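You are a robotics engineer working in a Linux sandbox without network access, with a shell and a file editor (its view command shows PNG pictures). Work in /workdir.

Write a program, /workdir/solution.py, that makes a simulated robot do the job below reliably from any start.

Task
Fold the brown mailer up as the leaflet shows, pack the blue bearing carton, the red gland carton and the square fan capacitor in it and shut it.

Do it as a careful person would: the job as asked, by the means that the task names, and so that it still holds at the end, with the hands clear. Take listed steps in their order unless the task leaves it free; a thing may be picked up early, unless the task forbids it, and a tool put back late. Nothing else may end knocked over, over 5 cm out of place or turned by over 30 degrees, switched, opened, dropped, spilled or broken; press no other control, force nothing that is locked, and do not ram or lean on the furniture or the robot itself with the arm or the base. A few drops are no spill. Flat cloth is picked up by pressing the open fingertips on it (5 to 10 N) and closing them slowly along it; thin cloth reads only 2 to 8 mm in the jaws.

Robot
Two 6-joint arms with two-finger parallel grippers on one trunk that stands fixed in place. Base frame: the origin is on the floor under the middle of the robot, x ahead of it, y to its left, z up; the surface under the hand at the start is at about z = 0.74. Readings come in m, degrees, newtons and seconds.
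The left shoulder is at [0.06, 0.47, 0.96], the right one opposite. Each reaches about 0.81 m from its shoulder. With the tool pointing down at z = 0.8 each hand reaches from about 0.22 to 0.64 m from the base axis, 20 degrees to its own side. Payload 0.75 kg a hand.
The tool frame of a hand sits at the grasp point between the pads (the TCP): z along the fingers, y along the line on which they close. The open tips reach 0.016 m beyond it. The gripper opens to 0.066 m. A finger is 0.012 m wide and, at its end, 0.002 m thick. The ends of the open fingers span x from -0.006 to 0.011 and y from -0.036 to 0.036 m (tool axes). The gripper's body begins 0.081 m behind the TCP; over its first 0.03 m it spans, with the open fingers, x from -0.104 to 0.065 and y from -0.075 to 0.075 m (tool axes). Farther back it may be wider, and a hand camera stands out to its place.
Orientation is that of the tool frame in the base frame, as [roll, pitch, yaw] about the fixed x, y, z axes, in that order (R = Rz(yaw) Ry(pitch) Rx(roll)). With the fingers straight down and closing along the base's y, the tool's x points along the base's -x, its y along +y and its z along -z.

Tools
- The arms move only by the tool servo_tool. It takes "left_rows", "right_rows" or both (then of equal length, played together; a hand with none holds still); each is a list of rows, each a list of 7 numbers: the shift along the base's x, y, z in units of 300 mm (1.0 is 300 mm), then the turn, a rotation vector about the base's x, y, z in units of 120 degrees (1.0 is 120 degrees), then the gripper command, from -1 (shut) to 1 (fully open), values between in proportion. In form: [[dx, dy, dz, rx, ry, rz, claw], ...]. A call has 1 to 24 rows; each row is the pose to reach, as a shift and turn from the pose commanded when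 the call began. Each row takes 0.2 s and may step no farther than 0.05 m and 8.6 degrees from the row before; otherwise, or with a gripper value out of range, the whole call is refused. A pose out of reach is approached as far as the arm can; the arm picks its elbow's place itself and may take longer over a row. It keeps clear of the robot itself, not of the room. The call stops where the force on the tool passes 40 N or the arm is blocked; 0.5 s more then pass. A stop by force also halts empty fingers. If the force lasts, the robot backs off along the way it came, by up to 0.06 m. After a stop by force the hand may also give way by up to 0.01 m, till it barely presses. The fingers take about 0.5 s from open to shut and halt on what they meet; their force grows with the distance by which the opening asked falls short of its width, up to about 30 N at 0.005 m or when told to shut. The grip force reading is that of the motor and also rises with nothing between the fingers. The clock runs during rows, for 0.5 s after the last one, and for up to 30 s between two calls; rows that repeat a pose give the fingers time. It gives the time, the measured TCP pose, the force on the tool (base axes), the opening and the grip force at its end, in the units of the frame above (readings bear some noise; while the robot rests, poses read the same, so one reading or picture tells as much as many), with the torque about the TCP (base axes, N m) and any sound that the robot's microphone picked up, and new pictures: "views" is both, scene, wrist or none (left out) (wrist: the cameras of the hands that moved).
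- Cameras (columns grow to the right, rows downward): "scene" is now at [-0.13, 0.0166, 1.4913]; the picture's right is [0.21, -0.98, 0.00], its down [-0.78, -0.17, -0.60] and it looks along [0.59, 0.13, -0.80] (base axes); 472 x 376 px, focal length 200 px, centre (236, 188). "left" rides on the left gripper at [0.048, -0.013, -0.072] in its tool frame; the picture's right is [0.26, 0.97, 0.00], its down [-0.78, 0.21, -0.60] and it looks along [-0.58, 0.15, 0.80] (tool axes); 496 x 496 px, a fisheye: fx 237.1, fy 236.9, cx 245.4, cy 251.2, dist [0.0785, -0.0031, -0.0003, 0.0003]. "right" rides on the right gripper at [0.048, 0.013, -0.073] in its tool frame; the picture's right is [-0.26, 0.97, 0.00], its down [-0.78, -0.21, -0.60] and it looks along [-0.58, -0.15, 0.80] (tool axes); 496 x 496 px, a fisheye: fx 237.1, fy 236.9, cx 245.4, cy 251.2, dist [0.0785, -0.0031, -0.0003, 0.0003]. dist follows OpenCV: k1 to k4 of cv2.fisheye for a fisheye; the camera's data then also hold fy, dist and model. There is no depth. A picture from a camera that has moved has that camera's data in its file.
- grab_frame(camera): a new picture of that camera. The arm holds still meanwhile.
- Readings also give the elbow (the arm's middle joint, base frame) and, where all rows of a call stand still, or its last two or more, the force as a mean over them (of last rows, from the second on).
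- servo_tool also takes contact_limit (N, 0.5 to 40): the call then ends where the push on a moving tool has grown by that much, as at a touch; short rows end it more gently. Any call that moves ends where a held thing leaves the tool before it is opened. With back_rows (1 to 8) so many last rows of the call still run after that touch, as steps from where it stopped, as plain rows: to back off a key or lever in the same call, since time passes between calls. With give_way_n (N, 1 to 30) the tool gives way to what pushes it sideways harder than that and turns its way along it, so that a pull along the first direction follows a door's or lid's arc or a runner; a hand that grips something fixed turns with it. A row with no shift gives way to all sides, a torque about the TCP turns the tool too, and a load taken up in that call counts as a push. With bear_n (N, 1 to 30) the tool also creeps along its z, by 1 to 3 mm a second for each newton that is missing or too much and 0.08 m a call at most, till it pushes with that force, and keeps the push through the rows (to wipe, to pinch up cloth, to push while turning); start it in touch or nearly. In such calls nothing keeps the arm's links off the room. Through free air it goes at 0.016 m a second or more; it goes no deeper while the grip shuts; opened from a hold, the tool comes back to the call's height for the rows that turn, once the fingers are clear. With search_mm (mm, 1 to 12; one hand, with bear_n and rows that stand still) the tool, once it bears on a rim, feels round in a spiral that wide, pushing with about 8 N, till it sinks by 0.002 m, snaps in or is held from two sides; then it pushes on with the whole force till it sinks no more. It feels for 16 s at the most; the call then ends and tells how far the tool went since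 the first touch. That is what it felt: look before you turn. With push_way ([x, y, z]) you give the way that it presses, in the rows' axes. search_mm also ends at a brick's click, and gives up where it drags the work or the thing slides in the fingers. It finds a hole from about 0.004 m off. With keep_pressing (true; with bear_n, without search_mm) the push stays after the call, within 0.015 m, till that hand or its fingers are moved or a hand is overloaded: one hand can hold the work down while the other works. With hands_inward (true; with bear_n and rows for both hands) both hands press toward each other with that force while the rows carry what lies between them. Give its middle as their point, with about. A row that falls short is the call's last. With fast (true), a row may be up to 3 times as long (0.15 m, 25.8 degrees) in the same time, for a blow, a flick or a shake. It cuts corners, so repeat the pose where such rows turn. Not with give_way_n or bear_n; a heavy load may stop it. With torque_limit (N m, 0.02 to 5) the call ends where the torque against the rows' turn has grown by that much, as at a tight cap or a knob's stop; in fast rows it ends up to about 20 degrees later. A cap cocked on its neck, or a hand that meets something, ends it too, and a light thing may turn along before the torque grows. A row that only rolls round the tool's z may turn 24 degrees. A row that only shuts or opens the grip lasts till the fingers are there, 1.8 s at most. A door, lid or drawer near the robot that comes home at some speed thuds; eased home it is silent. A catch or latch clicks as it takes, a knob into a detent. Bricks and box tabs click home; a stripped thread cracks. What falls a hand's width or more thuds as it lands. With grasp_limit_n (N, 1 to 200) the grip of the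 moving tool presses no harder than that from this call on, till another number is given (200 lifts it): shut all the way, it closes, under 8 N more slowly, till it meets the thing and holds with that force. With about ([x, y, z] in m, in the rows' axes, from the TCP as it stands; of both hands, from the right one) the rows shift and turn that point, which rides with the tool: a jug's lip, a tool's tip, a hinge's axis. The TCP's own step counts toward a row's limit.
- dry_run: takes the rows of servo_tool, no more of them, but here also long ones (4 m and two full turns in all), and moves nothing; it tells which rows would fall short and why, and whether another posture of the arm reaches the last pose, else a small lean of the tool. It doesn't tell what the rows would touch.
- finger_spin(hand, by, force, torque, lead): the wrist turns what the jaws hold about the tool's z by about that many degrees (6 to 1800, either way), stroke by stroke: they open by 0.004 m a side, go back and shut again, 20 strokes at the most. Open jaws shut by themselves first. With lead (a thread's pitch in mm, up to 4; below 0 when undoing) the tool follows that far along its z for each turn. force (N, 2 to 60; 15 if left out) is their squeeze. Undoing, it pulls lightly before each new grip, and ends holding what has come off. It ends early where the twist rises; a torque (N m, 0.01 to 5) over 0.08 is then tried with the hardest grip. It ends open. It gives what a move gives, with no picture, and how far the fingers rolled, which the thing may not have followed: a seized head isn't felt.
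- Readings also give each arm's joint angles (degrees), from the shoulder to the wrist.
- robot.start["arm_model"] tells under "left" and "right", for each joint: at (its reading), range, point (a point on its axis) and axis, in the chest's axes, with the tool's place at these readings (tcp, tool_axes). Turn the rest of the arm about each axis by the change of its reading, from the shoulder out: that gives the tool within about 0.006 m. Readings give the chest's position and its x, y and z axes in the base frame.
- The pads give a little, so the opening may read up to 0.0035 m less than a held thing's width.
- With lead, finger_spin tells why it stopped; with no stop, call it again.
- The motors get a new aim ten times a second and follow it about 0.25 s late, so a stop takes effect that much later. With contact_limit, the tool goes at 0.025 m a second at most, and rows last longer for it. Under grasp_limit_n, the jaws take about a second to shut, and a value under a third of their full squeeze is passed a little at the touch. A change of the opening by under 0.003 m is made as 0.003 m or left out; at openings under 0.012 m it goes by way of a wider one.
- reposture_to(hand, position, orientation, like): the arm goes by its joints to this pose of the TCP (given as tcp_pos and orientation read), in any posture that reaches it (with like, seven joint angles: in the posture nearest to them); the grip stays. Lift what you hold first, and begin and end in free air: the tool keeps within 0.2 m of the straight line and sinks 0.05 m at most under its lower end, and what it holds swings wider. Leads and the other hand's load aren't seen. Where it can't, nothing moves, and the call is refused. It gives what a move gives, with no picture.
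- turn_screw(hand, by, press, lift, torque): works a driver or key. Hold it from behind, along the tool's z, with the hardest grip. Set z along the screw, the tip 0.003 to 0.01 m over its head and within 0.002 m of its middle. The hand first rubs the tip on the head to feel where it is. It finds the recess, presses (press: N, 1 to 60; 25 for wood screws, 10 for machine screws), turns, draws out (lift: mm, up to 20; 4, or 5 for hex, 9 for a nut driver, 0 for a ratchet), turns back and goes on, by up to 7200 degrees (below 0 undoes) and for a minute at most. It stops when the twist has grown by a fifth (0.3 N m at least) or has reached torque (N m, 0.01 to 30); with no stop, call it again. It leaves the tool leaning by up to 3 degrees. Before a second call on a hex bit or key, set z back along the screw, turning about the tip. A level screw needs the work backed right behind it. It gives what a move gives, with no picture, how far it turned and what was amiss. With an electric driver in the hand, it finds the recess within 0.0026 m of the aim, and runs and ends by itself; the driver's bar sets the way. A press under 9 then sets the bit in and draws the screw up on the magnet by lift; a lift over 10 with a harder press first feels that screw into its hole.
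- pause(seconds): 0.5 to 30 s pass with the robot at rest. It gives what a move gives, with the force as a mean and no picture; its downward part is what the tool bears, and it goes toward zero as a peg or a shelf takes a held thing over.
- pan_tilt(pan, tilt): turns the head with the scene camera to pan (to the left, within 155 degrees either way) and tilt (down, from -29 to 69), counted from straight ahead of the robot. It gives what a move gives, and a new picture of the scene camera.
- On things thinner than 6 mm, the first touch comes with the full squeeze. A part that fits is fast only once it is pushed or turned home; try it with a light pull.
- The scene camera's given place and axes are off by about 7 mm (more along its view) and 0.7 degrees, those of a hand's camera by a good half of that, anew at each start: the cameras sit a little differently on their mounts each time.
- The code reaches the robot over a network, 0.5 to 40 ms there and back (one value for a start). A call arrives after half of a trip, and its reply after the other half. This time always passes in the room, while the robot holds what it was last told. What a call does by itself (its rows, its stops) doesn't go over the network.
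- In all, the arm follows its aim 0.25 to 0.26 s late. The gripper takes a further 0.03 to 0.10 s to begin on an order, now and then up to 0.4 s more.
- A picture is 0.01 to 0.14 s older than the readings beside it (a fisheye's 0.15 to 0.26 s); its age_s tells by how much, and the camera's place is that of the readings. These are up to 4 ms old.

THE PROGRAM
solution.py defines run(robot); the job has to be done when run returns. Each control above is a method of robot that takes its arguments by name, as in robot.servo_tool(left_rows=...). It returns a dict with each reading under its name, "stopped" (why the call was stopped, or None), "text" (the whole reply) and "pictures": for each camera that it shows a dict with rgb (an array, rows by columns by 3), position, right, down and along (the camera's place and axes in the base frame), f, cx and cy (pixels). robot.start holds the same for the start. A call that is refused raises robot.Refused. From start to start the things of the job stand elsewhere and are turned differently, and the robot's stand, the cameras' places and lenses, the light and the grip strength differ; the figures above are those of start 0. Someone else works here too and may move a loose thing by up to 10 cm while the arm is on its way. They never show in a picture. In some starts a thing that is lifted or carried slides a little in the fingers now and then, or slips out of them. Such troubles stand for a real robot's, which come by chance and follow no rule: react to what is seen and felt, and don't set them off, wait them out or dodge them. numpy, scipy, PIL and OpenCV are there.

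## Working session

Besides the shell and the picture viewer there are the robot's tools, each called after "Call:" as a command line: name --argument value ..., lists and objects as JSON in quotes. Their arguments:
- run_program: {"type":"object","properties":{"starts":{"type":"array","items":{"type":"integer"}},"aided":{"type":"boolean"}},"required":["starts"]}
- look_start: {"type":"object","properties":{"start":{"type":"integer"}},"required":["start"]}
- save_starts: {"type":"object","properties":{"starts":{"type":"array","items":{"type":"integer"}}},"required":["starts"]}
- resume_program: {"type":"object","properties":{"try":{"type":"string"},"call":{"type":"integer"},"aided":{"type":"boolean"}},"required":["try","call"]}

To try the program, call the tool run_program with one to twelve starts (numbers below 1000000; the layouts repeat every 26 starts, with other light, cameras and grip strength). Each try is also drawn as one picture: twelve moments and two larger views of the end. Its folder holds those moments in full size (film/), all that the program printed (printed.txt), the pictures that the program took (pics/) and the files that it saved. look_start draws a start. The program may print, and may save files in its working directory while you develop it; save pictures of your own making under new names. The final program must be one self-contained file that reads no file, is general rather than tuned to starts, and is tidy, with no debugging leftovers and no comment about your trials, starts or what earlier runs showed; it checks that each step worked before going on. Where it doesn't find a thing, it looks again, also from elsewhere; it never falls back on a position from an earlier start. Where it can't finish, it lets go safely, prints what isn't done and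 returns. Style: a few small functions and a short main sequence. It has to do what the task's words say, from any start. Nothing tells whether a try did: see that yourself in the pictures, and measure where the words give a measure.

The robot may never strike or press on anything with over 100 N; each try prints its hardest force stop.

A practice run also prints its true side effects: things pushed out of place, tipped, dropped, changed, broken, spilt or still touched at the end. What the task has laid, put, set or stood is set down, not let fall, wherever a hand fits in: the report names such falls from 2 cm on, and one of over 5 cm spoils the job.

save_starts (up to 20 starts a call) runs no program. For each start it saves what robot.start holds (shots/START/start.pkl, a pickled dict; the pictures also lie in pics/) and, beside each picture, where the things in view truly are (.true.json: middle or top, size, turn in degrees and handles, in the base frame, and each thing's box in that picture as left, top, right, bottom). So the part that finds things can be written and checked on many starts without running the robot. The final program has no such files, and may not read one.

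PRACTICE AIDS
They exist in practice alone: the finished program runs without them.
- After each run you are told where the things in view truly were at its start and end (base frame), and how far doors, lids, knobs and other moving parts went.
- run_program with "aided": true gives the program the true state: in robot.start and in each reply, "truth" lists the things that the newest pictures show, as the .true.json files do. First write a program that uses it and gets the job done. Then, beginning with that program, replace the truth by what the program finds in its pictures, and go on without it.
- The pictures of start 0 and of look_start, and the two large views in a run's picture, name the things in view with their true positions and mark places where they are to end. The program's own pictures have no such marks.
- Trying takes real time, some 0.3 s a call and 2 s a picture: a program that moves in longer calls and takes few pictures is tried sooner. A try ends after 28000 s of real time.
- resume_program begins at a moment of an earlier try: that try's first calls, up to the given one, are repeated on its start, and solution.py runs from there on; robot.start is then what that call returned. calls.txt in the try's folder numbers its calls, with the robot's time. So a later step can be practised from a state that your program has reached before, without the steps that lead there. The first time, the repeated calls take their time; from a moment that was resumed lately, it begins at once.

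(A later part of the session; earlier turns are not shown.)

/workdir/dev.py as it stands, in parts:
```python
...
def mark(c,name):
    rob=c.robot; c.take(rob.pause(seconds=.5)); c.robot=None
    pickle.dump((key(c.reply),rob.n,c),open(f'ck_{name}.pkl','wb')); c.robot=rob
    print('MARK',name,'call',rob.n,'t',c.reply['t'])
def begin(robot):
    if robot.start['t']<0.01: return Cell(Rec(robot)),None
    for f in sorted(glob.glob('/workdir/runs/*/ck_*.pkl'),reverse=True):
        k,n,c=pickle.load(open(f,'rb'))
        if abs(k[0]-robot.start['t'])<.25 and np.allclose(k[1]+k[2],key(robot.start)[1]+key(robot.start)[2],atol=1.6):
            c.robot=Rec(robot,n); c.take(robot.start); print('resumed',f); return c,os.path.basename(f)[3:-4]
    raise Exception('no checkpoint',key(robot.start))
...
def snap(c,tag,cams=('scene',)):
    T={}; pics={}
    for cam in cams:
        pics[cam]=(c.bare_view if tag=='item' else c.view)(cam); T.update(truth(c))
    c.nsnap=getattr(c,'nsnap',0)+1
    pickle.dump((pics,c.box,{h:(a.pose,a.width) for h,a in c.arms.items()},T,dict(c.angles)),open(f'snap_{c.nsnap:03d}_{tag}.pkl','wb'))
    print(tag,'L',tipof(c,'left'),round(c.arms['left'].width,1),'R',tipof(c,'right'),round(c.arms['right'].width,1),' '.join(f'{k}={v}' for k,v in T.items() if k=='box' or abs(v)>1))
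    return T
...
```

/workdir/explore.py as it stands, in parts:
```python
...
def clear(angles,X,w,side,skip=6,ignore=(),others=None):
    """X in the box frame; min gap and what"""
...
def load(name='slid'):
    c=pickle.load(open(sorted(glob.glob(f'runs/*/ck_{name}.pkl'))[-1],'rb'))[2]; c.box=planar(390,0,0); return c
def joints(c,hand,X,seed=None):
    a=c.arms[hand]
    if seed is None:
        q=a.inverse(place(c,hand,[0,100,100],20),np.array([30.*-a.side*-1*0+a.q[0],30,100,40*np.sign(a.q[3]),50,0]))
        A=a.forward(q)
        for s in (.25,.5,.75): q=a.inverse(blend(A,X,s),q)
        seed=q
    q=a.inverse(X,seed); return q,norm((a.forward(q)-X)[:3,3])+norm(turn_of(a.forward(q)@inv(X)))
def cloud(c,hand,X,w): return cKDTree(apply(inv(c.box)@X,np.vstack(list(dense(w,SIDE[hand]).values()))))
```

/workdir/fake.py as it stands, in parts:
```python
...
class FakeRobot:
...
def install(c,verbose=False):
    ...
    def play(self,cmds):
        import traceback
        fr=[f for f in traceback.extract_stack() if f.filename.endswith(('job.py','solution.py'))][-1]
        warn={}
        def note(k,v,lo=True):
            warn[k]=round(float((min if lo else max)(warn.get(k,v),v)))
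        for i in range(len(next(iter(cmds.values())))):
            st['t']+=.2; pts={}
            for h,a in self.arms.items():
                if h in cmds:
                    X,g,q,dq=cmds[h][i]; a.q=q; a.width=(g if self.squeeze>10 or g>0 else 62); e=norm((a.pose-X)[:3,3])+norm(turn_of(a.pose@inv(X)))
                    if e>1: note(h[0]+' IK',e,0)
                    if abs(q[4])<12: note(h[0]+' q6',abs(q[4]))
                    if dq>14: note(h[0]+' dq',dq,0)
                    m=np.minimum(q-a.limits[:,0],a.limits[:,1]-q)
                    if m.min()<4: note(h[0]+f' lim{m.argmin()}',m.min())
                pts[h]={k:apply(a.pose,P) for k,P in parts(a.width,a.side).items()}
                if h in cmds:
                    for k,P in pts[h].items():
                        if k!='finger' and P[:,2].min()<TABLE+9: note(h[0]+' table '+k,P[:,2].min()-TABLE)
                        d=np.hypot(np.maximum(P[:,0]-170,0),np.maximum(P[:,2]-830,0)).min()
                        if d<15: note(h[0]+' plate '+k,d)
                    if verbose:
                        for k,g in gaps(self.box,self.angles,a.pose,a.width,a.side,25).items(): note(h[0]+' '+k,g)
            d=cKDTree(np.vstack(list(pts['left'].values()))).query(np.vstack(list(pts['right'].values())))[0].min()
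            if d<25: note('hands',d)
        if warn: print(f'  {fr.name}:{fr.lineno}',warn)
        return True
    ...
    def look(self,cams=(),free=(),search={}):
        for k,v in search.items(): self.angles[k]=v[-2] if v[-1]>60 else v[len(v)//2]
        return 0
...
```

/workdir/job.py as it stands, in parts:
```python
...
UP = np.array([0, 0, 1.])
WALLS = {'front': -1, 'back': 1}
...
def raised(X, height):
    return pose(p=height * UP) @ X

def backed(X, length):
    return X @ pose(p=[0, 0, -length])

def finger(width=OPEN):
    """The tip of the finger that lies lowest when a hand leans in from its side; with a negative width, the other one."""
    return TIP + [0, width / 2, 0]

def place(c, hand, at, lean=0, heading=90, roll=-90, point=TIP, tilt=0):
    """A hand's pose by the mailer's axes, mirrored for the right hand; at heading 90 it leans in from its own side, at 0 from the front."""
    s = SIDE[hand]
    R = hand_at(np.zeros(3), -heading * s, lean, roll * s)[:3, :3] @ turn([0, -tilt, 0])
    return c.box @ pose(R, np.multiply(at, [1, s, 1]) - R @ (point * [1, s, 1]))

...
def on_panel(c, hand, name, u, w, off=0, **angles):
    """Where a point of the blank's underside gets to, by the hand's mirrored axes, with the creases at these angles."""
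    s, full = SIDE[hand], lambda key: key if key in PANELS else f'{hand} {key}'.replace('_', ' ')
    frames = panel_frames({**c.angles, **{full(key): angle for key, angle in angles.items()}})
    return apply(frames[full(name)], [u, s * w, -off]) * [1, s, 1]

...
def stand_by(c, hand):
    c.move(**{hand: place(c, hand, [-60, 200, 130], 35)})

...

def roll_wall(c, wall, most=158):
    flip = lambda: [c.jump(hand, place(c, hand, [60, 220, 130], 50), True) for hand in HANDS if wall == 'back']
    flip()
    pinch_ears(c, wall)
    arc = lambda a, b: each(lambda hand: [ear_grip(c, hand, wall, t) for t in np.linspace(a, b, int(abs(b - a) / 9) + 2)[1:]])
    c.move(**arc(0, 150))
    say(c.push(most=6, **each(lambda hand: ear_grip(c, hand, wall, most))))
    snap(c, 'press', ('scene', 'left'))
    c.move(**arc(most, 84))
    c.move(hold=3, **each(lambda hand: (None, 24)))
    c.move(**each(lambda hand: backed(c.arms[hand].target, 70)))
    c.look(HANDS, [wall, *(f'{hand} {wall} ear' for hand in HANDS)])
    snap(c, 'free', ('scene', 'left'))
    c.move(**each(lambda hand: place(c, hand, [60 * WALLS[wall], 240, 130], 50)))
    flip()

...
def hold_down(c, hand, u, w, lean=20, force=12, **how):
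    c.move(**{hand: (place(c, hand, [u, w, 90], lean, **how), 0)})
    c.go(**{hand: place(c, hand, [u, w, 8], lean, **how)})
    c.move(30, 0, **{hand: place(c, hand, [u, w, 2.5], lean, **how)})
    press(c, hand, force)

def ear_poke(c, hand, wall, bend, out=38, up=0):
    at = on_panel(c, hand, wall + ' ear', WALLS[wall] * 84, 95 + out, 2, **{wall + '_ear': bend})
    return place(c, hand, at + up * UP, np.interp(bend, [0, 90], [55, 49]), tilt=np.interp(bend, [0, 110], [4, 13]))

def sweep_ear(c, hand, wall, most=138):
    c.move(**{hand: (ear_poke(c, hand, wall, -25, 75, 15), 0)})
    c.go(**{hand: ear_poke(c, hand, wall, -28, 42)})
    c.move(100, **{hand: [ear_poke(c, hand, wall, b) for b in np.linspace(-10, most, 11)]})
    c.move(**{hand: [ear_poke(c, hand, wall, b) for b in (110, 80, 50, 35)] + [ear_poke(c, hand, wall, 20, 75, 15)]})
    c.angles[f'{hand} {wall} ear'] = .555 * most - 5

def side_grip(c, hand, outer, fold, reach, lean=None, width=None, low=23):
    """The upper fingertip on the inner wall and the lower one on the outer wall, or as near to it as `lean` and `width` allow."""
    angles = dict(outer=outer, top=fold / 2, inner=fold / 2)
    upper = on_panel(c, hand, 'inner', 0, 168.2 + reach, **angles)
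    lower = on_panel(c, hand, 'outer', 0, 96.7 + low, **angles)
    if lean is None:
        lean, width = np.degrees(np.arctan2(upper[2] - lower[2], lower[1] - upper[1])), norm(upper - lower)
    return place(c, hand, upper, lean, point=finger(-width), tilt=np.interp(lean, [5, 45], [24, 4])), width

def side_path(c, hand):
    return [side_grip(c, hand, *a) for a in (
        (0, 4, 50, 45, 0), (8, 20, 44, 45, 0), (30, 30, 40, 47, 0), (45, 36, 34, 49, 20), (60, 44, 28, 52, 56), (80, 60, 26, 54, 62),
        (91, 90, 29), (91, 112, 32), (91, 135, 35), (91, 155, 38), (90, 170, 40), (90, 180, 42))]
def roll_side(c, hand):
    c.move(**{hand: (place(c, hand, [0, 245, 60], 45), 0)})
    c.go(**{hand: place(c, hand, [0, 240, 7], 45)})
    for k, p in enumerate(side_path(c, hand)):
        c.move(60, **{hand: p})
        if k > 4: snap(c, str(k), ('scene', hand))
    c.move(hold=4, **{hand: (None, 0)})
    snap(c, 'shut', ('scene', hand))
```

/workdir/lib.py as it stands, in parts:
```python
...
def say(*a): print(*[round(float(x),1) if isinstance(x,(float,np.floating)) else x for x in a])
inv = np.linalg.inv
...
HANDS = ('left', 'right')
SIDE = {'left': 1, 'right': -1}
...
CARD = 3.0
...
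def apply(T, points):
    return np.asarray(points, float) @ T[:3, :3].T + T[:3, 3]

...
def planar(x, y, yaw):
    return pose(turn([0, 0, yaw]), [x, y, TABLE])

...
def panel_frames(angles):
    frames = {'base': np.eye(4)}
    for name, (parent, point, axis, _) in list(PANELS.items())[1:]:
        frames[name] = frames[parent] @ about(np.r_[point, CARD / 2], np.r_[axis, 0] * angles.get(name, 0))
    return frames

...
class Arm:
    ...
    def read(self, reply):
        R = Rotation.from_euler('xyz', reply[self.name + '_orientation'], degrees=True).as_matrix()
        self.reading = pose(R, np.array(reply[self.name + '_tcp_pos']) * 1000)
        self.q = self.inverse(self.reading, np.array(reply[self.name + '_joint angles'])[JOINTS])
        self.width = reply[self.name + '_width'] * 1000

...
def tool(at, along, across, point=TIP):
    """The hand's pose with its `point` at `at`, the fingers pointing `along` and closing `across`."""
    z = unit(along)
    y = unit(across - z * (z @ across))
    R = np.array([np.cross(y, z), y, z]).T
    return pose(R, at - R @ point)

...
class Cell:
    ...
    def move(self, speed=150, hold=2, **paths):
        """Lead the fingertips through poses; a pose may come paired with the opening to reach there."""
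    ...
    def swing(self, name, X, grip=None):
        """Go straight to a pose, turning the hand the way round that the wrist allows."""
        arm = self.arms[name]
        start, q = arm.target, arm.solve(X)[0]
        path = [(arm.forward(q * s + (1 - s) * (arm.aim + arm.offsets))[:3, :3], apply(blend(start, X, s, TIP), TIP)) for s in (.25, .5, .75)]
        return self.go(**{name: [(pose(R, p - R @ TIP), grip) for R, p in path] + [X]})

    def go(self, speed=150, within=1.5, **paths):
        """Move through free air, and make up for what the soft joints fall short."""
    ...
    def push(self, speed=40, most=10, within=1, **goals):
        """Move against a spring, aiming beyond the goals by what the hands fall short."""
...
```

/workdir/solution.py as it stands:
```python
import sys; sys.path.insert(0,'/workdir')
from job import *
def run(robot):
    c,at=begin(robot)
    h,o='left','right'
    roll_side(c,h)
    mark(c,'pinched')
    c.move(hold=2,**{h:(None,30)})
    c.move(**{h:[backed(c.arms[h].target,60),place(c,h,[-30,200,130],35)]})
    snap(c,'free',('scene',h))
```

```bash
cd /workdir
cat > t9.py <<'E'
from explore import *
c=load('ears'); c.box=planar(390,0,0)
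A={'back':88,'front':90,'left back ear':90,'left front ear':90}
c.angles.update(A)
def holder(hand,w,width,lean,roll):
    return place(c,hand,[-59-0,w,3.5+width*np.sin(np.radians(lean))],-lean,heading=0,roll=roll,point=finger(width*np.sign(roll)))
for roll in (90,-90):
  for w in (40,60):
    X=holder('right',w,40,8,roll); q,e=joints(c,'right',X)
    T=inv(c.box)@X
    print(roll,w,q,round(e,1),clear(A,T,40,-1,ignore=['front']),apply(T,finger(40)),apply(T,finger(-40)),apply(T,[-113,0,-100]))
H=cloud(c,'right',holder('right',60,40,8,-90),40)
ign=[n for n in PANELS if 'ear' in n or 'inner' in n or 'top' in n or 'outer' in n]
def grip(u,outer,fold,reach,lean=None,width=None,tilt=0,roll=-90,low=23):
    angles = dict(outer=outer, top=fold / 2, inner=fold / 2)
    upper = on_panel(c, 'left', 'inner', u, 168.2 + reach, **angles)
    lower = on_panel(c, 'left', 'outer', u, 96.7 + low, **angles)
    if lean is None:
        lean, width = np.degrees(np.arctan2(upper[2] - lower[2], lower[1] - upper[1])), norm(upper - lower)
    return place(c, 'left', upper, lean, roll=roll,point=finger(width*np.sign(roll)), tilt=tilt), width,lean
P=((60, 44, 28, 52, 56), (80, 60, 26, 54, 62),(91, 90, 29), (91, 112, 32), (91, 135, 35), (91, 155, 38), (90, 170, 40), (90, 180, 42))
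for u in (-20,-32):
  for a in P:
    out=[]
    for t in (0,8,16,24):
        X,w,l=grip(u,*a,tilt=t); q,e=joints(c,'left',X)
        out.append(f'{q[3]:.0f},{q[4]:.0f} {clear(A,inv(c.box)@X,w,1,ignore=ign,others=H)}')
    print(u,round(l),' | '.join(out))
print('D405 front')
for u in (-15,):
  for a in P:
    out=[]
    for t in (-10,0,10,20):
        X,w,l=grip(u,*a,tilt=t,roll=90); q,e=joints(c,'left',X)
        out.append(f'{q[3]:.0f},{q[4]:.0f},{(q[5]+180)%360-180:.0f} {clear(A,inv(c.box)@X,w,1,ignore=ign,others=H)}')
    print(u,round(l),' | '.join(out))
print(c.arms['left'].limits)
E
python3 t9.py
```

```text
90 40 [ 57.   47.   74.2   7.5  63.4 -36.7] 0.0 (32, 'fish/front') [-98.6 -40.   14.6] [-59.  -40.    9.1] [-62.7  76.  126.7]
90 60 [ 55.8  44.2  80.    7.6  60.6 -38.3] 0.0 (16, 'finger/right front ear') [-98.6 -60.   14.6] [-59.  -60.    9.1] [-62.7  56.  126.7]
-90 40 [ 56.6  46.1  76.1   7.6  62.4 142.8] 0.0 (30, 'finger/right front ear') [-59.  -40.    9.1] [-98.6 -40.   14.6] [ -62.7 -156.   126.7]
-90 60 [ 55.4  43.3  81.7   7.6  59.7 141.2] 0.0 (14, 'finger/right front ear') [-59.  -60.    9.1] [-98.6 -60.   14.6] [ -62.7 -176.   126.7]
-20 52 88,45 (56, 'rail/left wing') | 104,39 (54, 'finger/front') | 125,36 (53, 'finger/front') | 147,37 (51, 'rail/table')
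-20 54 94,44 (40, 'rail/left wing') | 110,39 (40, 'finger/front') | 131,36 (38, 'finger/front') | 153,37 (37, 'finger/front')
-20 53 95,41 (14, 'd405/left wing') | 113,36 (24, 'd405/left wing') | 135,34 (27, 'finger/front') | 158,35 (25, 'finger/front')
-20 42 76,33 (0, 'd405/left wing') | 94,24 (5, 'd405/left wing') | 124,19 (16, 'd405/left wing') | 163,19 (17, 'finger/front')
-20 30 48,31 (0, 'd405/left wing') | 52,19 (0, 'd405/left wing') | 63,8 (8, 'd405/left wing') | 25,-5 (9, 'finger/front')
-20 19 23,37 (0, 'd405/left wing') | 15,26 (0, 'd405/left wing') | -4,17 (4, 'd405/left wing') | -43,14 (3, 'finger/front')
-20 10 10,44 (0, 'd405/left wing') | 1,35 (0, 'd405/left wing') | -14,28 (0, 'd405/left wing') | -37,25 (0, 'finger/front')
-20 -2 -2,58 (0, 'd405/lid') | -10,51 (0, 'd405/lid') | -21,45 (0, 'd405/lid') | -34,41 (0, 'finger/front')
-32 52 90,44 (51, 'finger/front') | 107,39 (49, 'finger/front') | 128,37 (48, 'finger/front') | 150,38 (47, 'finger/front')
-32 54 96,44 (33, 'finger/front') | 113,39 (33, 'finger/front') | 134,37 (31, 'finger/front') | 156,38 (30, 'finger/front')
-32 53 98,41 (14, 'd405/left wing') | 116,36 (18, 'finger/front') | 138,34 (17, 'finger/front') | 161,36 (16, 'finger/front')
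-32 42 79,32 (2, 'd405/left wing') | 98,24 (6, 'd405/left wing') | 129,19 (11, 'finger/front') | 167,20 (8, 'finger/front')
-32 30 49,29 (2, 'd405/left wing') | 54,18 (1, 'd405/left wing') | 68,7 (5, 'finger/front') | 30,-6 (1, 'finger/front')
-32 19 23,35 (2, 'd405/left wing') | 14,25 (1, 'd405/left wing') | -6,17 (1, 'finger/front') | -48,14 (0, 'finger/front')
-32 10 10,43 (2, 'd405/left wing') | 0,34 (1, 'd405/left wing') | -16,28 (0, 'finger/front') | -39,24 (0, 'finger/front')
-32 -2 -2,57 (2, 'd405/lid') | -10,50 (0, 'd405/lid') | -21,45 (0, 'finger/front') | -35,41 (0, 'finger/front')
D405 front
-15 52 110,38,-175 (56, 'finger/front') | 89,45,-175 (54, 'finger/left wing') | 74,54,143 (41, 'finger/left wing') | 65,64,150 (29, 'finger/left wing')
-15 54 116,38,-175 (42, 'finger/front') | 94,44,-175 (34, 'fish/left wing') | 79,53,142 (22, 'fish/left wing') | 69,63,150 (16, 'fish/left wing')
-15 53 119,35,-175 (30, 'fish/left wing') | 95,41,-175 (14, 'fish/left wing') | 80,50,144 (6, 'fish/left wing') | 69,61,153 (3, 'wrist/left wing')
-15 42 101,22,-175 (25, 'finger/front') | 77,33,-175 (11, 'fish/left wing') | 64,45,162 (0, 'fish/left wing') | 57,58,168 (0, 'fish/left wing')
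-15 30 54,16,-175 (18, 'finger/front') | 48,31,-175 (11, 'fish/left wing') | 45,45,175 (0, 'fish/left wing') | 43,59,175 (0, 'fish/left wing')
-15 19 11,24,175 (14, 'finger/front') | 23,36,-152 (11, 'fish/left wing') | 28,50,-157 (0, 'fish/left wing') | 30,63,-160 (0, 'fish/left wing')
-15 10 -3,33,175 (11, 'finger/front') | 10,44,-139 (11, 'fish/left wing') | 17,56,-147 (0, 'fish/left wing') | 22,69,-150 (0, 'fish/left wing')
-15 -2 -13,49,175 (9, 'finger/front') | -2,58,-128 (11, 'fish/lid') | 6,69,-135 (0, 'fish/lid') | 13,80,-139 (0, 'fish/lid')
[[-175.  175.]
 [-104.   70.]
 [   2.  178.]
 [-175.  175.]
 [-105.  126.]
 [-175.  175.]]
```

```bash
cd /workdir && sed -n 296,318p runs/028_start25/calls.txt | cut -c1-200; python3 - <<'E'
import pickle,numpy as np
from lib import *
np.set_printoptions(precision=1,suppress=True)
for f in ('snap_009_press','snap_005_press'):
    pics,box,arms,T,ang=pickle.load(open(f'runs/028_start25/{f}.pkl','rb'))
    print(T,ang)
E
python3 show.py 028 "[5,9,10]" 3 520 ""
```

```text
296 372.6 s grab_frame
297 374.6 s servo_tool
298 375.7 s servo_tool
299 377.9 s servo_tool
300 377.9 s grab_frame
301 377.9 s grab_frame
302 379.2 s servo_tool
303 385.6 s servo_tool
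304 385.6 s grab_frame
305 385.6 s grab_frame
306 391.0 s servo_tool
307 394.8 s servo_tool
308 396.1 s servo_tool
309 397.2 s servo_tool
310 398.3 s servo_tool
311 399.5 s servo_tool
312 399.5 s grab_frame
313 399.5 s grab_frame
314 404.5 s servo_tool
315 407.1 s servo_tool
316 408.6 s servo_tool
317 408.6 s grab_frame
318 408.6 s grab_frame
{'box': ([0.383, -0.004, 0.741], 2.0, 0), 'RfrontE': -37.7, 'LfrontE': -37.2, 'Louter': 0.1, 'Router': 0.5, 'Rtop': 0.3, 'Ltop': 0.5, 'LbackE': -5.0, 'Rinner': 14.4, 'Linner': 16.4, 'RbackE': -8.3, 'front': 150.5} {'left inner': 19.750000000000004, 'right inner': 19.750000000000004, 'left back ear': np.float64(-4.87940375850777), 'right back ear': np.float64(-5.542284319864775), 'back': np.float64(81.52894672647781), 'left front ear': np.float64(-39.351152784229484), 'right front ear': np.float64(-39.351152784229484), 'front': 158}
{'box': ([0.302, -0.015, 0.742], 4.0, 0), 'LbackE': -31.7, 'RbackE': -41.8, 'Router': -0.0, 'Louter': 0.8, 'Ltop': 0.7, 'Rtop': 0.3, 'Rwing': 1.2, 'Linner': 16.5, 'Lwing': 1.4, 'Rinner': 14.5, 'back': 149.4} {'left inner': 19.750000000000004, 'right inner': 19.750000000000004, 'left back ear': np.float64(-34.935109141581194), 'right back ear': np.float64(-34.935109141581194), 'back': 158}
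```

View /workdir/v/a.png

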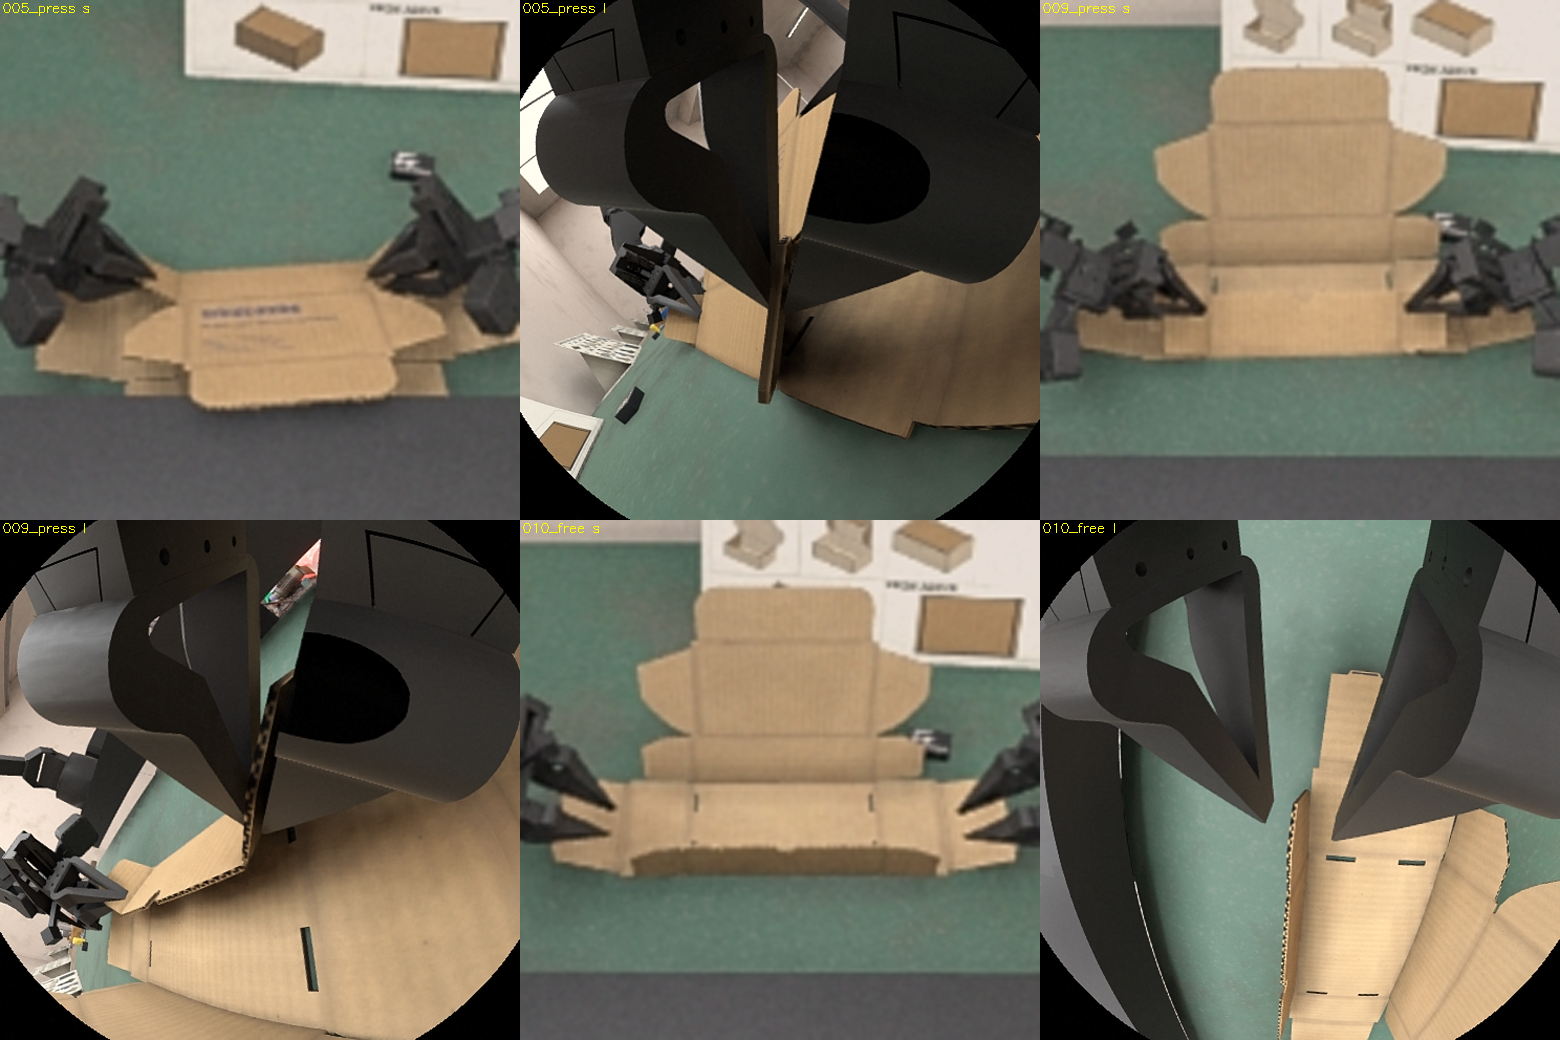

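```bash
cd /workdir && python3 - <<'E'
s=open('job.py').read()
i=s.index('def ear_poke'); j=s.index('def side_grip')
s=s[:i]+'''def ear_poke(c, hand, wall, bend, out=38, up=0):
    give = np.interp(bend, [90, 160], [0, 10])
    at = on_panel(c, hand, wall + ' ear', WALLS[wall] * 80, 95 + out, 2, **{wall + '_ear': bend, wall: 80 - give})
    return place(c, hand, at + up * UP, np.interp(bend, [0, 90], [55, 49]), tilt=np.interp(bend, [0, 90, 150], [4, 8, 13] if wall == 'back' else [4, 0, -15]))

def sweep_ear(c, hand, wall, most=165):
    c.move(**{hand: (ear_poke(c, hand, wall, -25, 75, 15), 0)})
    c.go(**{hand: ear_poke(c, hand, wall, -28, 42)})
    c.move(100, **{hand: [ear_poke(c, hand, wall, b) for b in np.linspace(-10, most, 12)]})
    snap(c, 'swept', ('scene', hand))
    c.move(**{hand: [ear_poke(c, hand, wall, b) for b in (135, 110, 80, 50, 35)] + [ear_poke(c, hand, wall, 20, 75, 15)]})
    c.angles[f'{hand} {wall} ear'] = .555 * most - 5

def nudge_wall(c, hand, wall, most=92):
    """Push a wall upright from outside, near its end."""
    at = lambda angle, w: place(c, hand, on_panel(c, hand, wall, WALLS[wall] * 100, w, 5, **{wall: angle}), 58, tilt=-22 if wall == 'back' else 13)
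    c.move(**{hand: [raised(at(90, 190), 20), at(55, 170)]})
    c.go(**{hand: at(55, 85)})
    c.go(50, **{hand: [at(75, 85), at(most, 85)]})
    snap(c, 'nudged', ('scene', hand))
    c.move(**{hand: [at(60, 85), at(55, 170), raised(at(90, 190), 20)]})

'''+s[j:]
s=s.replace("'inner', 0, 168.2","'inner', -12, 168.2").replace("'outer', 0, 96.7","'outer', -12, 96.7").replace("[5, 45], [24, 4]","[10, 45], [20, 6]").replace("[0, 245, 60]","[-12, 245, 60]").replace("[0, 240, 7]","[-12, 240, 7]")
open('job.py','w').write(s)
open('solution.py','w').write('''import sys; sys.path.insert(0,'/workdir')
from job import *
def run(robot):
    c,at=begin(robot)
    h,o='left','right'
    for hand in HANDS: stand_by(c,hand)
    hold_down(c,o,25,60,22,14,heading=30,roll=-120)
    at=lambda a:place(c,h,on_panel(c,h,'front',-110,55,3,front=a),40,tilt=np.interp(a,[90,150],[20,0]))
    c.move(**{h:(raised(at(50),50),0)})
    c.go(**{h:at(55)})
    c.move(80,**{h:[at(a) for a in range(70,146,15)]})
    for a in (150,160,170,185):
        c.move(40,**{h:at(a)}); snap(c,str(a)); say(c.reply[h+'_contact_force'])
    c.move(80,**{h:[at(a) for a in range(145,50,-15)]+[raised(at(50),50)]})
    snap(c,'rel')
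    stand_by(c,h)
    c.arms[o].load=np.zeros(3); c.move(**{o:[c.arms[o].target,raised(c.arms[o].target,40)]})
    c.look(HANDS,['front','back'])
    hold_down(c,o,-8,60,12,14,heading=30,roll=-120)
    mark(c,'pressed')
    for wall in ('back','front'): sweep_ear(c,h,wall)
    snap(c,'ears')
    for wall in ('back','front'): nudge_wall(c,h,wall)
    snap(c,'nudged')
    mark(c,'ears')
    roll_side(c,h)
    mark(c,'pinched')
    c.move(hold=2,**{h:(None,30)})
    c.move(**{h:[backed(c.arms[h].target,60),place(c,h,[-30,200,130],35)]})
    snap(c,'free',('scene',h))
''')
E
python3 fake.py walls -v
```

```text
  hold_down:309 {'r rail/lid': 3, 'r rail/right wing': 1, 'r rail/front': 3, 'r rail/right front ear': 1}
  hold_down:310 {'r rail/front': 0, 'r rail/lid': 3, 'r rail/right front ear': 0, 'r rail/right wing': 0}
  press:56 {'r rail/front': 0, 'r rail/lid': 3, 'r rail/right front ear': 0, 'r rail/right wing': 0}
  run:9 {'l dq': 52, 'l q6': 9, 'l IK': 12, 'l lim3': -2}
  run:10 {'l IK': 11, 'l lim3': -2}
  run:11 {'l lim3': -2, 'l IK': 1, 'l finger/front': 1, 'l dq': 36, 'l finger/left front ear': 4, 'l d405/left wing': 0}
  run:13 {'l d405/left wing': 3}
  run:13 {'l d405/left wing': 0}
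  run:13 {'l d405/left wing': 0}
  run:13 {'l d405/left wing': 0, 'l fish/left front ear': 3}
  run:14 {'l d405/left wing': 0, 'l dq': 36, 'l finger/front': 1, 'l finger/left front ear': 4, 'l IK': 12, 'l lim3': -2, 'l q6': 9}
  stand_by:46 {'l q6': 9, 'l dq': 53}
  run:17 {'r rail/front': 0, 'r rail/lid': 3, 'r rail/right front ear': 0, 'r rail/right wing': 0}
MARK pressed 16
  sweep_ear:320 {'l table rail': 8, 'l finger/left back ear': 2, 'l rail/left inner': 7}
  sweep_ear:321 {'l finger/left back ear': 0, 'l rail/left inner': 2, 'l d405/left wing': 0, 'l rail/left wing': 0, 'l finger/back': 0, 'l finger/lid': 3, 'l finger/left wing': 2, 'l rail/lid': 4}
  sweep_ear:323 {'l d405/left wing': 6, 'l rail/left inner': 6}
  sweep_ear:320 {'l table rail': 8, 'l finger/left front ear': 6}
  sweep_ear:321 {'l finger/left front ear': 2, 'l rail/left inner': 5, 'l d405/left wing': 0, 'l finger/front': 2}
  sweep_ear:323 {'l d405/left wing': 3, 'l rail/left inner': 7, 'l finger/left front ear': 7}
  nudge_wall:329 {'l table rail': 4}
  nudge_wall:330 {'l table rail': 4}
  nudge_wall:331 {'l table rail': 8, 'l fish/left wing': 4, 'l finger/left wing': 0, 'l rail/left wing': 0}
  nudge_wall:333 {'l table rail': 4}
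  nudge_wall:329 {'l dq': 14}
MARK ears 35
  roll_side:353 {'l d405/left wing': 6}
  roll_side:353 {'l d405/left wing': 4, 'l dq': 19}
  roll_side:353 {'l dq': 23, 'l d405/left wing': 5}
  roll_side:353 {'l finger/left front ear': 2, 'hands': 23}
  roll_side:355 {'l finger/left front ear': 0, 'hands': 23}
MARK pinched 43
  run:28 {'l finger/left front ear': 5, 'hands': 23}
```

```bash
cd /workdir && cat > t9.py <<'E'
from explore import *
import itertools
c=load('walls'); c.box=planar(390,0,0)
c.angles.update({'back':82,'front':82,'left inner':16,'right inner':16,'left back ear':0,'left front ear':0,'right back ear':-5})
for b in (-25,0,45,90,130,160):
    res=[]
    for lean,tilt,roll,hh in itertools.product((45,50,55,60),(0,8,16,24),(-70,-90,-110),(26,34)):
        at=on_panel(c,'left','back ear',56.5+hh,95+40,6,back_ear=b)
        X=place(c,'left',at,lean,roll=roll,tilt=tilt)
        g=clear({**c.angles,'left back ear':b},inv(c.box)@X,0,1,skip=12,ignore=['left back ear'])
        res.append((g,lean,tilt,roll,hh,X))
    res.sort(key=lambda r:-r[0][0])
    print(b)
    for r in res[:4]+[r for r in res if r[1:5] in ((55,8,-90,34),(55,16,-90,34))]: print('   ',r[:5],joints(c,'left',r[5])[0])
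print('holder')
for th in (74,88):
  for lean,r,w in itertools.product((54,58),(34,40),(80,86)):
    F=panel_frames({'back':th})['back']; s=-1
    G=tool([56.5+r,s*w,1.5],[-np.cos(np.radians(lean)),-s*np.sin(np.radians(lean)),0],[0,0,-s])
    X=c.box@F@G
    print(th,lean,r,w,clear({**c.angles,'back':th},F@G,3,-1,ignore=['back','right back ear']),apply(F@G,[-113,0,-100]),joints(c,'right',X))
E
python3 t9.py
```

```text
-25
    ((16, 'rail/left inner'), 55, 0, -90, 34) [ 21.5  45.9  94.2  79.8  50.8 -39.7]
    ((14, 'rail/left wing'), 55, 0, -70, 34) [ 21.6  45.8  94.2  79.8  50.7 -59.5]
    ((12, 'rail/table'), 55, 0, -110, 34) [ 21.5  46.   94.3  79.9  50.8 -19.9]
    ((11, 'rail/left inner'), 50, 16, -70, 34) [ 25.1  41.2 107.2 108.3  40.1 -84.4]
    ((9, 'rail/left inner'), 55, 8, -90, 34) [ 23.2  42.9 101.6  92.9  43.8 -50.9]
    ((4, 'rail/left inner'), 55, 16, -90, 34) [ 25.5  40.9 107.9 110.1  39.1 -65.2]
0
    ((21, 'rail/left wing'), 45, 16, -70, 34) [ 26.7  37.3 111.  106.1  35.  -83. ]
    ((21, 'rail/left inner'), 55, 0, -90, 34) [ 21.5  43.6  99.1  81.8  50.4 -42.9]
    ((19, 'rail/table'), 55, 0, -70, 34) [ 21.5  43.4  99.2  81.8  50.4 -62.8]
    ((17, 'rail/left inner'), 55, 8, -110, 34) [ 23.8  39.9 105.6  91.4  41.7 -30.3]
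    ((16, 'rail/left inner'), 55, 8, -90, 34) [ 23.2  40.8 106.2  95.4  44.  -54.4]
    ((10, 'rail/left inner'), 55, 16, -90, 34) [ 25.6  38.9 112.3 112.8  39.9 -68.7]
45
    ((26, 'rail/left inner'), 45, 8, -70, 34) [ 28.1  35.  110.9  90.7  35.9 -68.2]
    ((22, 'rail/left inner'), 45, 16, -90, 34) [ 31.8  32.4 116.2 109.3  27.3 -63.3]
    ((21, 'rail/left inner'), 45, 8, -70, 26) [ 28.2  36.2 110.9  92.4  35.9 -70.2]
    ((21, 'rail/left inner'), 45, 16, -70, 34) [ 29.7  34.3 116.8 113.3  34.5 -88.5]
    ((14, 'rail/left inner'), 55, 8, -90, 34) [ 25.9  37.6 112.5 101.2  43.  -59.2]
    ((7, 'rail/left inner'), 55, 16, -90, 34) [ 28.7  36.  118.1 119.5  40.  -73.9]
90
    ((28, 'rail/left wing'), 45, 24, -110, 26) [ 42.4  31.  116.5 135.4  12.1 -61.3]
    ((28, 'rail/left wing'), 45, 24, -110, 34) [ 42.3  29.8 116.4 130.6  11.3 -56.5]
    ((28, 'rail/left wing'), 50, 24, -110, 34) [ 40.7  30.7 118.4 137.4  18.4 -62.9]
    ((25, 'rail/left inner'), 45, 16, -90, 34) [ 36.7  32.1 116.1 114.5  24.7 -64.5]
    ((10, 'rail/left inner'), 55, 8, -90, 34) [ 30.6  37.  113.2 105.9  40.8 -60.1]
    ((8, 'rail/left inner'), 55, 16, -90, 34) [ 33.7  35.5 118.4 125.2  38.  -75.5]
130
    ((18, 'd405/left wing'), 50, 16, -90, 34) [ 38.1  35.6 112.7 121.   28.6 -68.1]
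    ((16, 'rail/left front ear'), 45, 24, -110, 34) [ 44.9  32.3 111.  124.9   8.4 -48.7]
    ((16, 'rail/left wing'), 55, 8, -90, 34) [ 33.7  38.9 108.7 106.1  38.5 -56.9]
    ((15, 'rail/left inner'), 55, 16, -90, 34) [ 36.8  37.4 113.8 126.1  35.2 -73.1]
    ((16, 'rail/left wing'), 55, 8, -90, 34) [ 33.7  38.9 108.7 106.1  38.5 -56.9]
    ((15, 'rail/left inner'), 55, 16, -90, 34) [ 36.8  37.4 113.8 126.1  35.2 -73.1]
160
    ((11, 'fish/left front ear'), 55, 24, -90, 34) [ 40.9  39.  112.6 146.4  32.9 -87.9]
    ((9, 'd405/left wing'), 50, 24, -90, 34) [ 42.   37.4 111.4 145.1  25.7 -87.4]
    ((8, 'rail/left inner'), 50, 24, -70, 34) [  39.4   40.3  112.5  143.    37.7 -106.6]
    ((8, 'fish/left front ear'), 50, 24, -90, 26) [ 42.2  38.6 111.3 146.6  26.6 -88.9]
    ((7, 'd405/left wing'), 55, 16, -90, 34) [ 37.3  39.7 108.7 123.4  33.4 -69.3]
    ((0, 'rail/left wing'), 55, 8, -90, 34) [ 34.3  41.4 103.4 103.2  37.5 -52.6]
holder
74 54 34 80 (0, 'd405/right wing') [ 110.5 -105.7  189.9] (array([  26.7,   50. ,   84.2,   72.3,   56.6, -104.5]), np.float64(7.465706389463129e-05))
74 54 34 86 (1, 'd405/right wing') [ 110.5 -111.7  189.9] (array([  26.1,   49.6,   85. ,   72.3,   56.9, -105.2]), np.float64(7.253280531670063e-05))
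74 54 40 80 (2, 'd405/right wing') [ 112.2 -105.7  195.7] (array([  26.7,   49.4,   83.9,   71.8,   56.9, -103.6]), np.float64(7.263866384483505e-05))
74 54 40 86 (2, 'rail/right wing') [ 112.2 -111.7  195.7] (array([  26. ,   49. ,   84.8,   71.7,   57.2, -104.3]), np.float64(7.054427527672249e-05))
74 58 34 80 (0, 'd405/right wing') [ 109.9 -116.9  187.8] (array([  26. ,   50.7,   85.8,   77.9,   57.6, -109.8]), np.float64(7.941441534710875e-05))
74 58 34 86 (2, 'rail/right wing') [ 109.9 -122.9  187.8] (array([  25.3,   50.4,   86.6,   77.8,   58. , -110.5]), np.float64(7.69596239280929e-05))
74 58 40 80 (2, 'rail/right wing') [ 111.6 -116.9  193.6] (array([  25.9,   50.1,   85.6,   77.4,   57.9, -108.9]), np.float64(7.772183125880938e-05))
74 58 40 86 (2, 'rail/right wing') [ 111.6 -122.9  193.6] (array([  25.3,   49.7,   86.4,   77.2,   58.2, -109.6]), np.float64(7.529940310642339e-05))
88 54 34 80 (0, 'd405/right wing') [  63.3 -105.7  197.4] (array([  29. ,   44.6,   94.7,   82.1,   46.4, -124.6]), np.float64(0.00023249129515403574))
88 54 34 86 (1, 'd405/right wing') [  63.3 -111.7  197.4] (array([  28.3,   44.2,   95.6,   82. ,   46.8, -125.3]), np.float64(0.00022763336586765026))
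88 54 40 80 (2, 'd405/right wing') [  63.6 -105.7  203.4] (array([  29. ,   43.7,   94.9,   81.4,   46.5, -123.7]), np.float64(0.00022334211303938175))
88 54 40 86 (2, 'rail/right wing') [  63.6 -111.7  203.4] (array([  28.3,   43.4,   95.7,   81.4,   46.9, -124.4]), np.float64(0.0002187571745412964))
88 58 34 80 (0, 'd405/right wing') [  63.3 -116.9  195.2] (array([  28.1,   45.8,   95.5,   87.5,   49.2, -130.3]), np.float64(0.00023091946298186872))
88 58 34 86 (2, 'rail/right wing') [  63.3 -122.9  195.2] (array([  27.4,   45.5,   96.3,   87.4,   49.6, -130.9]), np.float64(0.00022454780281319205))
88 58 40 80 (2, 'rail/right wing') [  63.5 -116.9  201.2] (array([  28. ,   45. ,   95.7,   86.9,   49.3, -129.4]), np.float64(0.00022571999306017235))
88 58 40 86 (2, 'rail/right wing') [  63.5 -122.9  201.2] (array([  27.4,   44.6,   96.5,   86.8,   49.7, -130. ]), np.float64(0.00021953714450630277))
```

```bash
cd /workdir && python3 - <<'E'
s=open('job.py').read()
i=s.index('def ear_poke'); j=s.index('def side_grip')
s=s[:i]+'''def wall_grip(c, hand, angle):
    """The pose that holds the back wall by its end, under the lid's wing."""
    s, lean = SIDE[hand], np.radians(65)
    return c.box @ panel_frames({'back': angle})['back'] @ tool([102, s * 85, CARD / 2], [-np.cos(lean), -s * np.sin(lean), 0], [0, 0, -s])

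def hold_back_wall(c, hand, angle):
    c.swing(hand, raised(backed(wall_grip(c, hand, c.angles['back']), 85), 10), 32)
    c.go(80, **{hand: wall_grip(c, hand, c.angles['back'])})
    c.move(hold=4, **{hand: (None, 0)})
    c.arms[hand].load = -7 * UP
    c.move(**{hand: wall_grip(c, hand, angle)})
    c.angles['back'] = angle

def sweep_back_ear(c, hand, most=165):
    poke = lambda bend, out=40, up=0: place(c, hand, on_panel(c, hand, 'back ear', 90, 95 + out, 4, back_ear=bend) + up * UP, 54, tilt=np.interp(bend, [0, 100, 160], [2, 8, 18]))
    c.move(**{hand: (poke(-25, 75, 15), 0)})
    c.go(**{hand: poke(-28)})
    c.move(100, **{hand: [poke(bend) for bend in np.linspace(-10, most, 12)]})
    snap(c, 'swept', ('scene', hand))
    c.move(**{hand: [poke(bend) for bend in (135, 110, 85, 60, 45)] + [poke(30, 70, 50)]})
    c.angles[hand + ' back ear'] = 82

def pinch_front_ear(c, hand):
    """Sweep the ear round with one finger and pinch it to the front wall with the other."""
    at = lambda u, width, w, z=36: (place(c, hand, [u, w, z], 15, roll=180, point=finger(-width)), width)
    c.swing(hand, *at(-88, 0, 131, 100))
    c.go(**{hand: at(-88, 0, 131)})
    c.move(80, **{hand: [at(-68, 0, 131), at(-66, 18, 126), at(-66, 36, 102), at(-66, 33, 78), at(-64, 22, 64)]})
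    snap(c, 'round', ('scene', hand))
    c.squeeze = 12
    c.move(hold=4, **{hand: (at(-59, 6, 62)[0], 0)})
    snap(c, 'pinch', ('scene', hand))
    c.squeeze = 200
    c.move(80, **{hand: [at(-60, 22, 64), at(-61, 32, 80), at(-61, 34, 102), at(-70, 42, 116), at(-72, 44, 120, 100)]})
    c.angles[hand + ' front ear'] = 82

'''+s[j:]
s=s.replace("def roll_wall(c, wall, most=158)","def roll_wall(c, wall, most=166)").replace("c.push(most=6,","c.push(most=12,")
open('job.py','w').write(s)
open('solution.py','w').write('''import sys; sys.path.insert(0,'/workdir')
from job import *
def run(robot):
    c,at=begin(robot)
    h,o='left','right'
    if at=='frontpried':
        roll_wall(c,'front')
        mark(c,'walls')
    if at!='ears':
        stand_by(c,h)
        hold_back_wall(c,o,84)
        snap(c,'held',('scene',o))
        sweep_back_ear(c,h)
        pinch_front_ear(c,h)
        stand_by(c,h)
        snap(c,'ears')
        mark(c,'ears')
    roll_side(c,h)
    mark(c,'pinched')
    c.move(hold=2,**{h:(None,30)})
    c.move(**{h:[backed(c.arms[h].target,60),place(c,h,[-30,200,130],35)]})
    snap(c,'free',('scene',h))
''')
E
sed -i "s/\['left ', \|XXXX//" job.py; python3 fake.py walls -v; python3 - <<'E'
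import sys; sys.path.insert(0,'/workdir')
from explore import *
c=load('walls'); c.box=planar(390,0,0)
for h in HANDS:
  T=inv(c.box)@place(c,h,[-66,100,36],15,roll=180,point=finger(-30)); print(apply(T,finger(-30*SIDE[h])),apply(T,finger(30*SIDE[h])),apply(T,[-113,0,-100]))
E
```

```text
  hold_back_wall:321 {'r finger/right back ear': 0, 'r finger/right wing': 1}
  hold_back_wall:323 {'r finger/right back ear': 0, 'r finger/right wing': 0, 'r rail/right wing': 6}
  sweep_back_ear:329 {'l finger/left back ear': 6}
  sweep_back_ear:330 {'l rail/left inner': 3, 'l d405/left wing': 4}
  sweep_back_ear:332 {'l rail/left inner': 6}
  pinch_front_ear:340 {'l finger/left front ear': 0, 'l finger/front': 0}
  pinch_front_ear:343 {'l finger/front': 1, 'l finger/left front ear': 7}
  pinch_front_ear:346 {'l finger/front': 2, 'l finger/left front ear': 1}
MARK ears 24
  roll_side:367 {'l d405/left wing': 4}
  roll_side:367 {'l d405/left wing': 2, 'l dq': 19}
  roll_side:367 {'l dq': 23, 'l d405/left wing': 4}
  roll_side:367 {'l finger/left front ear': 5}
  roll_side:367 {'l finger/left front ear': 0}
  roll_side:369 {'l finger/left front ear': 0}
MARK pinched 32
  run:20 {'l finger/left front ear': 1}
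[-66. 100.  36.] [-96. 100.  36.] [-81.  242.1 118. ]
[ -66. -100.   36.] [ -96. -100.   36.] [ -81.  -242.1  118. ]
```

```bash
cd /workdir && sed -i 's/15, roll=180, point=finger(-width))/15, roll=180, point=finger(width))/' job.py && python3 fake.py frontpried -v | tail -22
```

```text
  pinch_ears:282 {'l finger/left front ear': 1, 'l rail/left inner': 6, 'r finger/right front ear': 1, 'r rail/right inner': 6}
  roll_wall:290 {'l finger/left front ear': 0, 'r finger/right front ear': 0, 'l rail/left inner': 0, 'r rail/right inner': 0}
  roll_wall:291 {'l finger/left front ear': 0, 'l rail/left inner': 0, 'r finger/right front ear': 0, 'r rail/right inner': 0}
  roll_wall:293 {'l rail/left inner': 0, 'r rail/right inner': 0, 'l finger/left front ear': 0, 'r finger/right front ear': 0}
MARK walls 20
  hold_back_wall:321 {'r finger/right back ear': 0, 'r finger/right wing': 1}
  hold_back_wall:323 {'r finger/right back ear': 0, 'r finger/right wing': 0, 'r rail/right wing': 6}
  sweep_back_ear:329 {'l finger/left back ear': 6}
  sweep_back_ear:330 {'l rail/left inner': 3, 'l d405/left wing': 4}
  sweep_back_ear:332 {'l rail/left inner': 6}
  pinch_front_ear:340 {'l finger/left front ear': 5, 'l finger/front': 2}
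  pinch_front_ear:343 {'l finger/front': 2, 'l finger/left front ear': 7}
  pinch_front_ear:346 {'l finger/front': 0, 'l finger/left front ear': 0}
MARK ears 43
  roll_side:367 {'l d405/left wing': 4}
  roll_side:367 {'l d405/left wing': 2, 'l dq': 19}
  roll_side:367 {'l dq': 22, 'l d405/left wing': 4, 'l finger/left front ear': 8}
  roll_side:367 {'l finger/left front ear': 5}
  roll_side:367 {'l finger/left front ear': 0}
  roll_side:369 {'l finger/left front ear': 0}
MARK pinched 51
  run:20 {'l finger/left front ear': 1}
```

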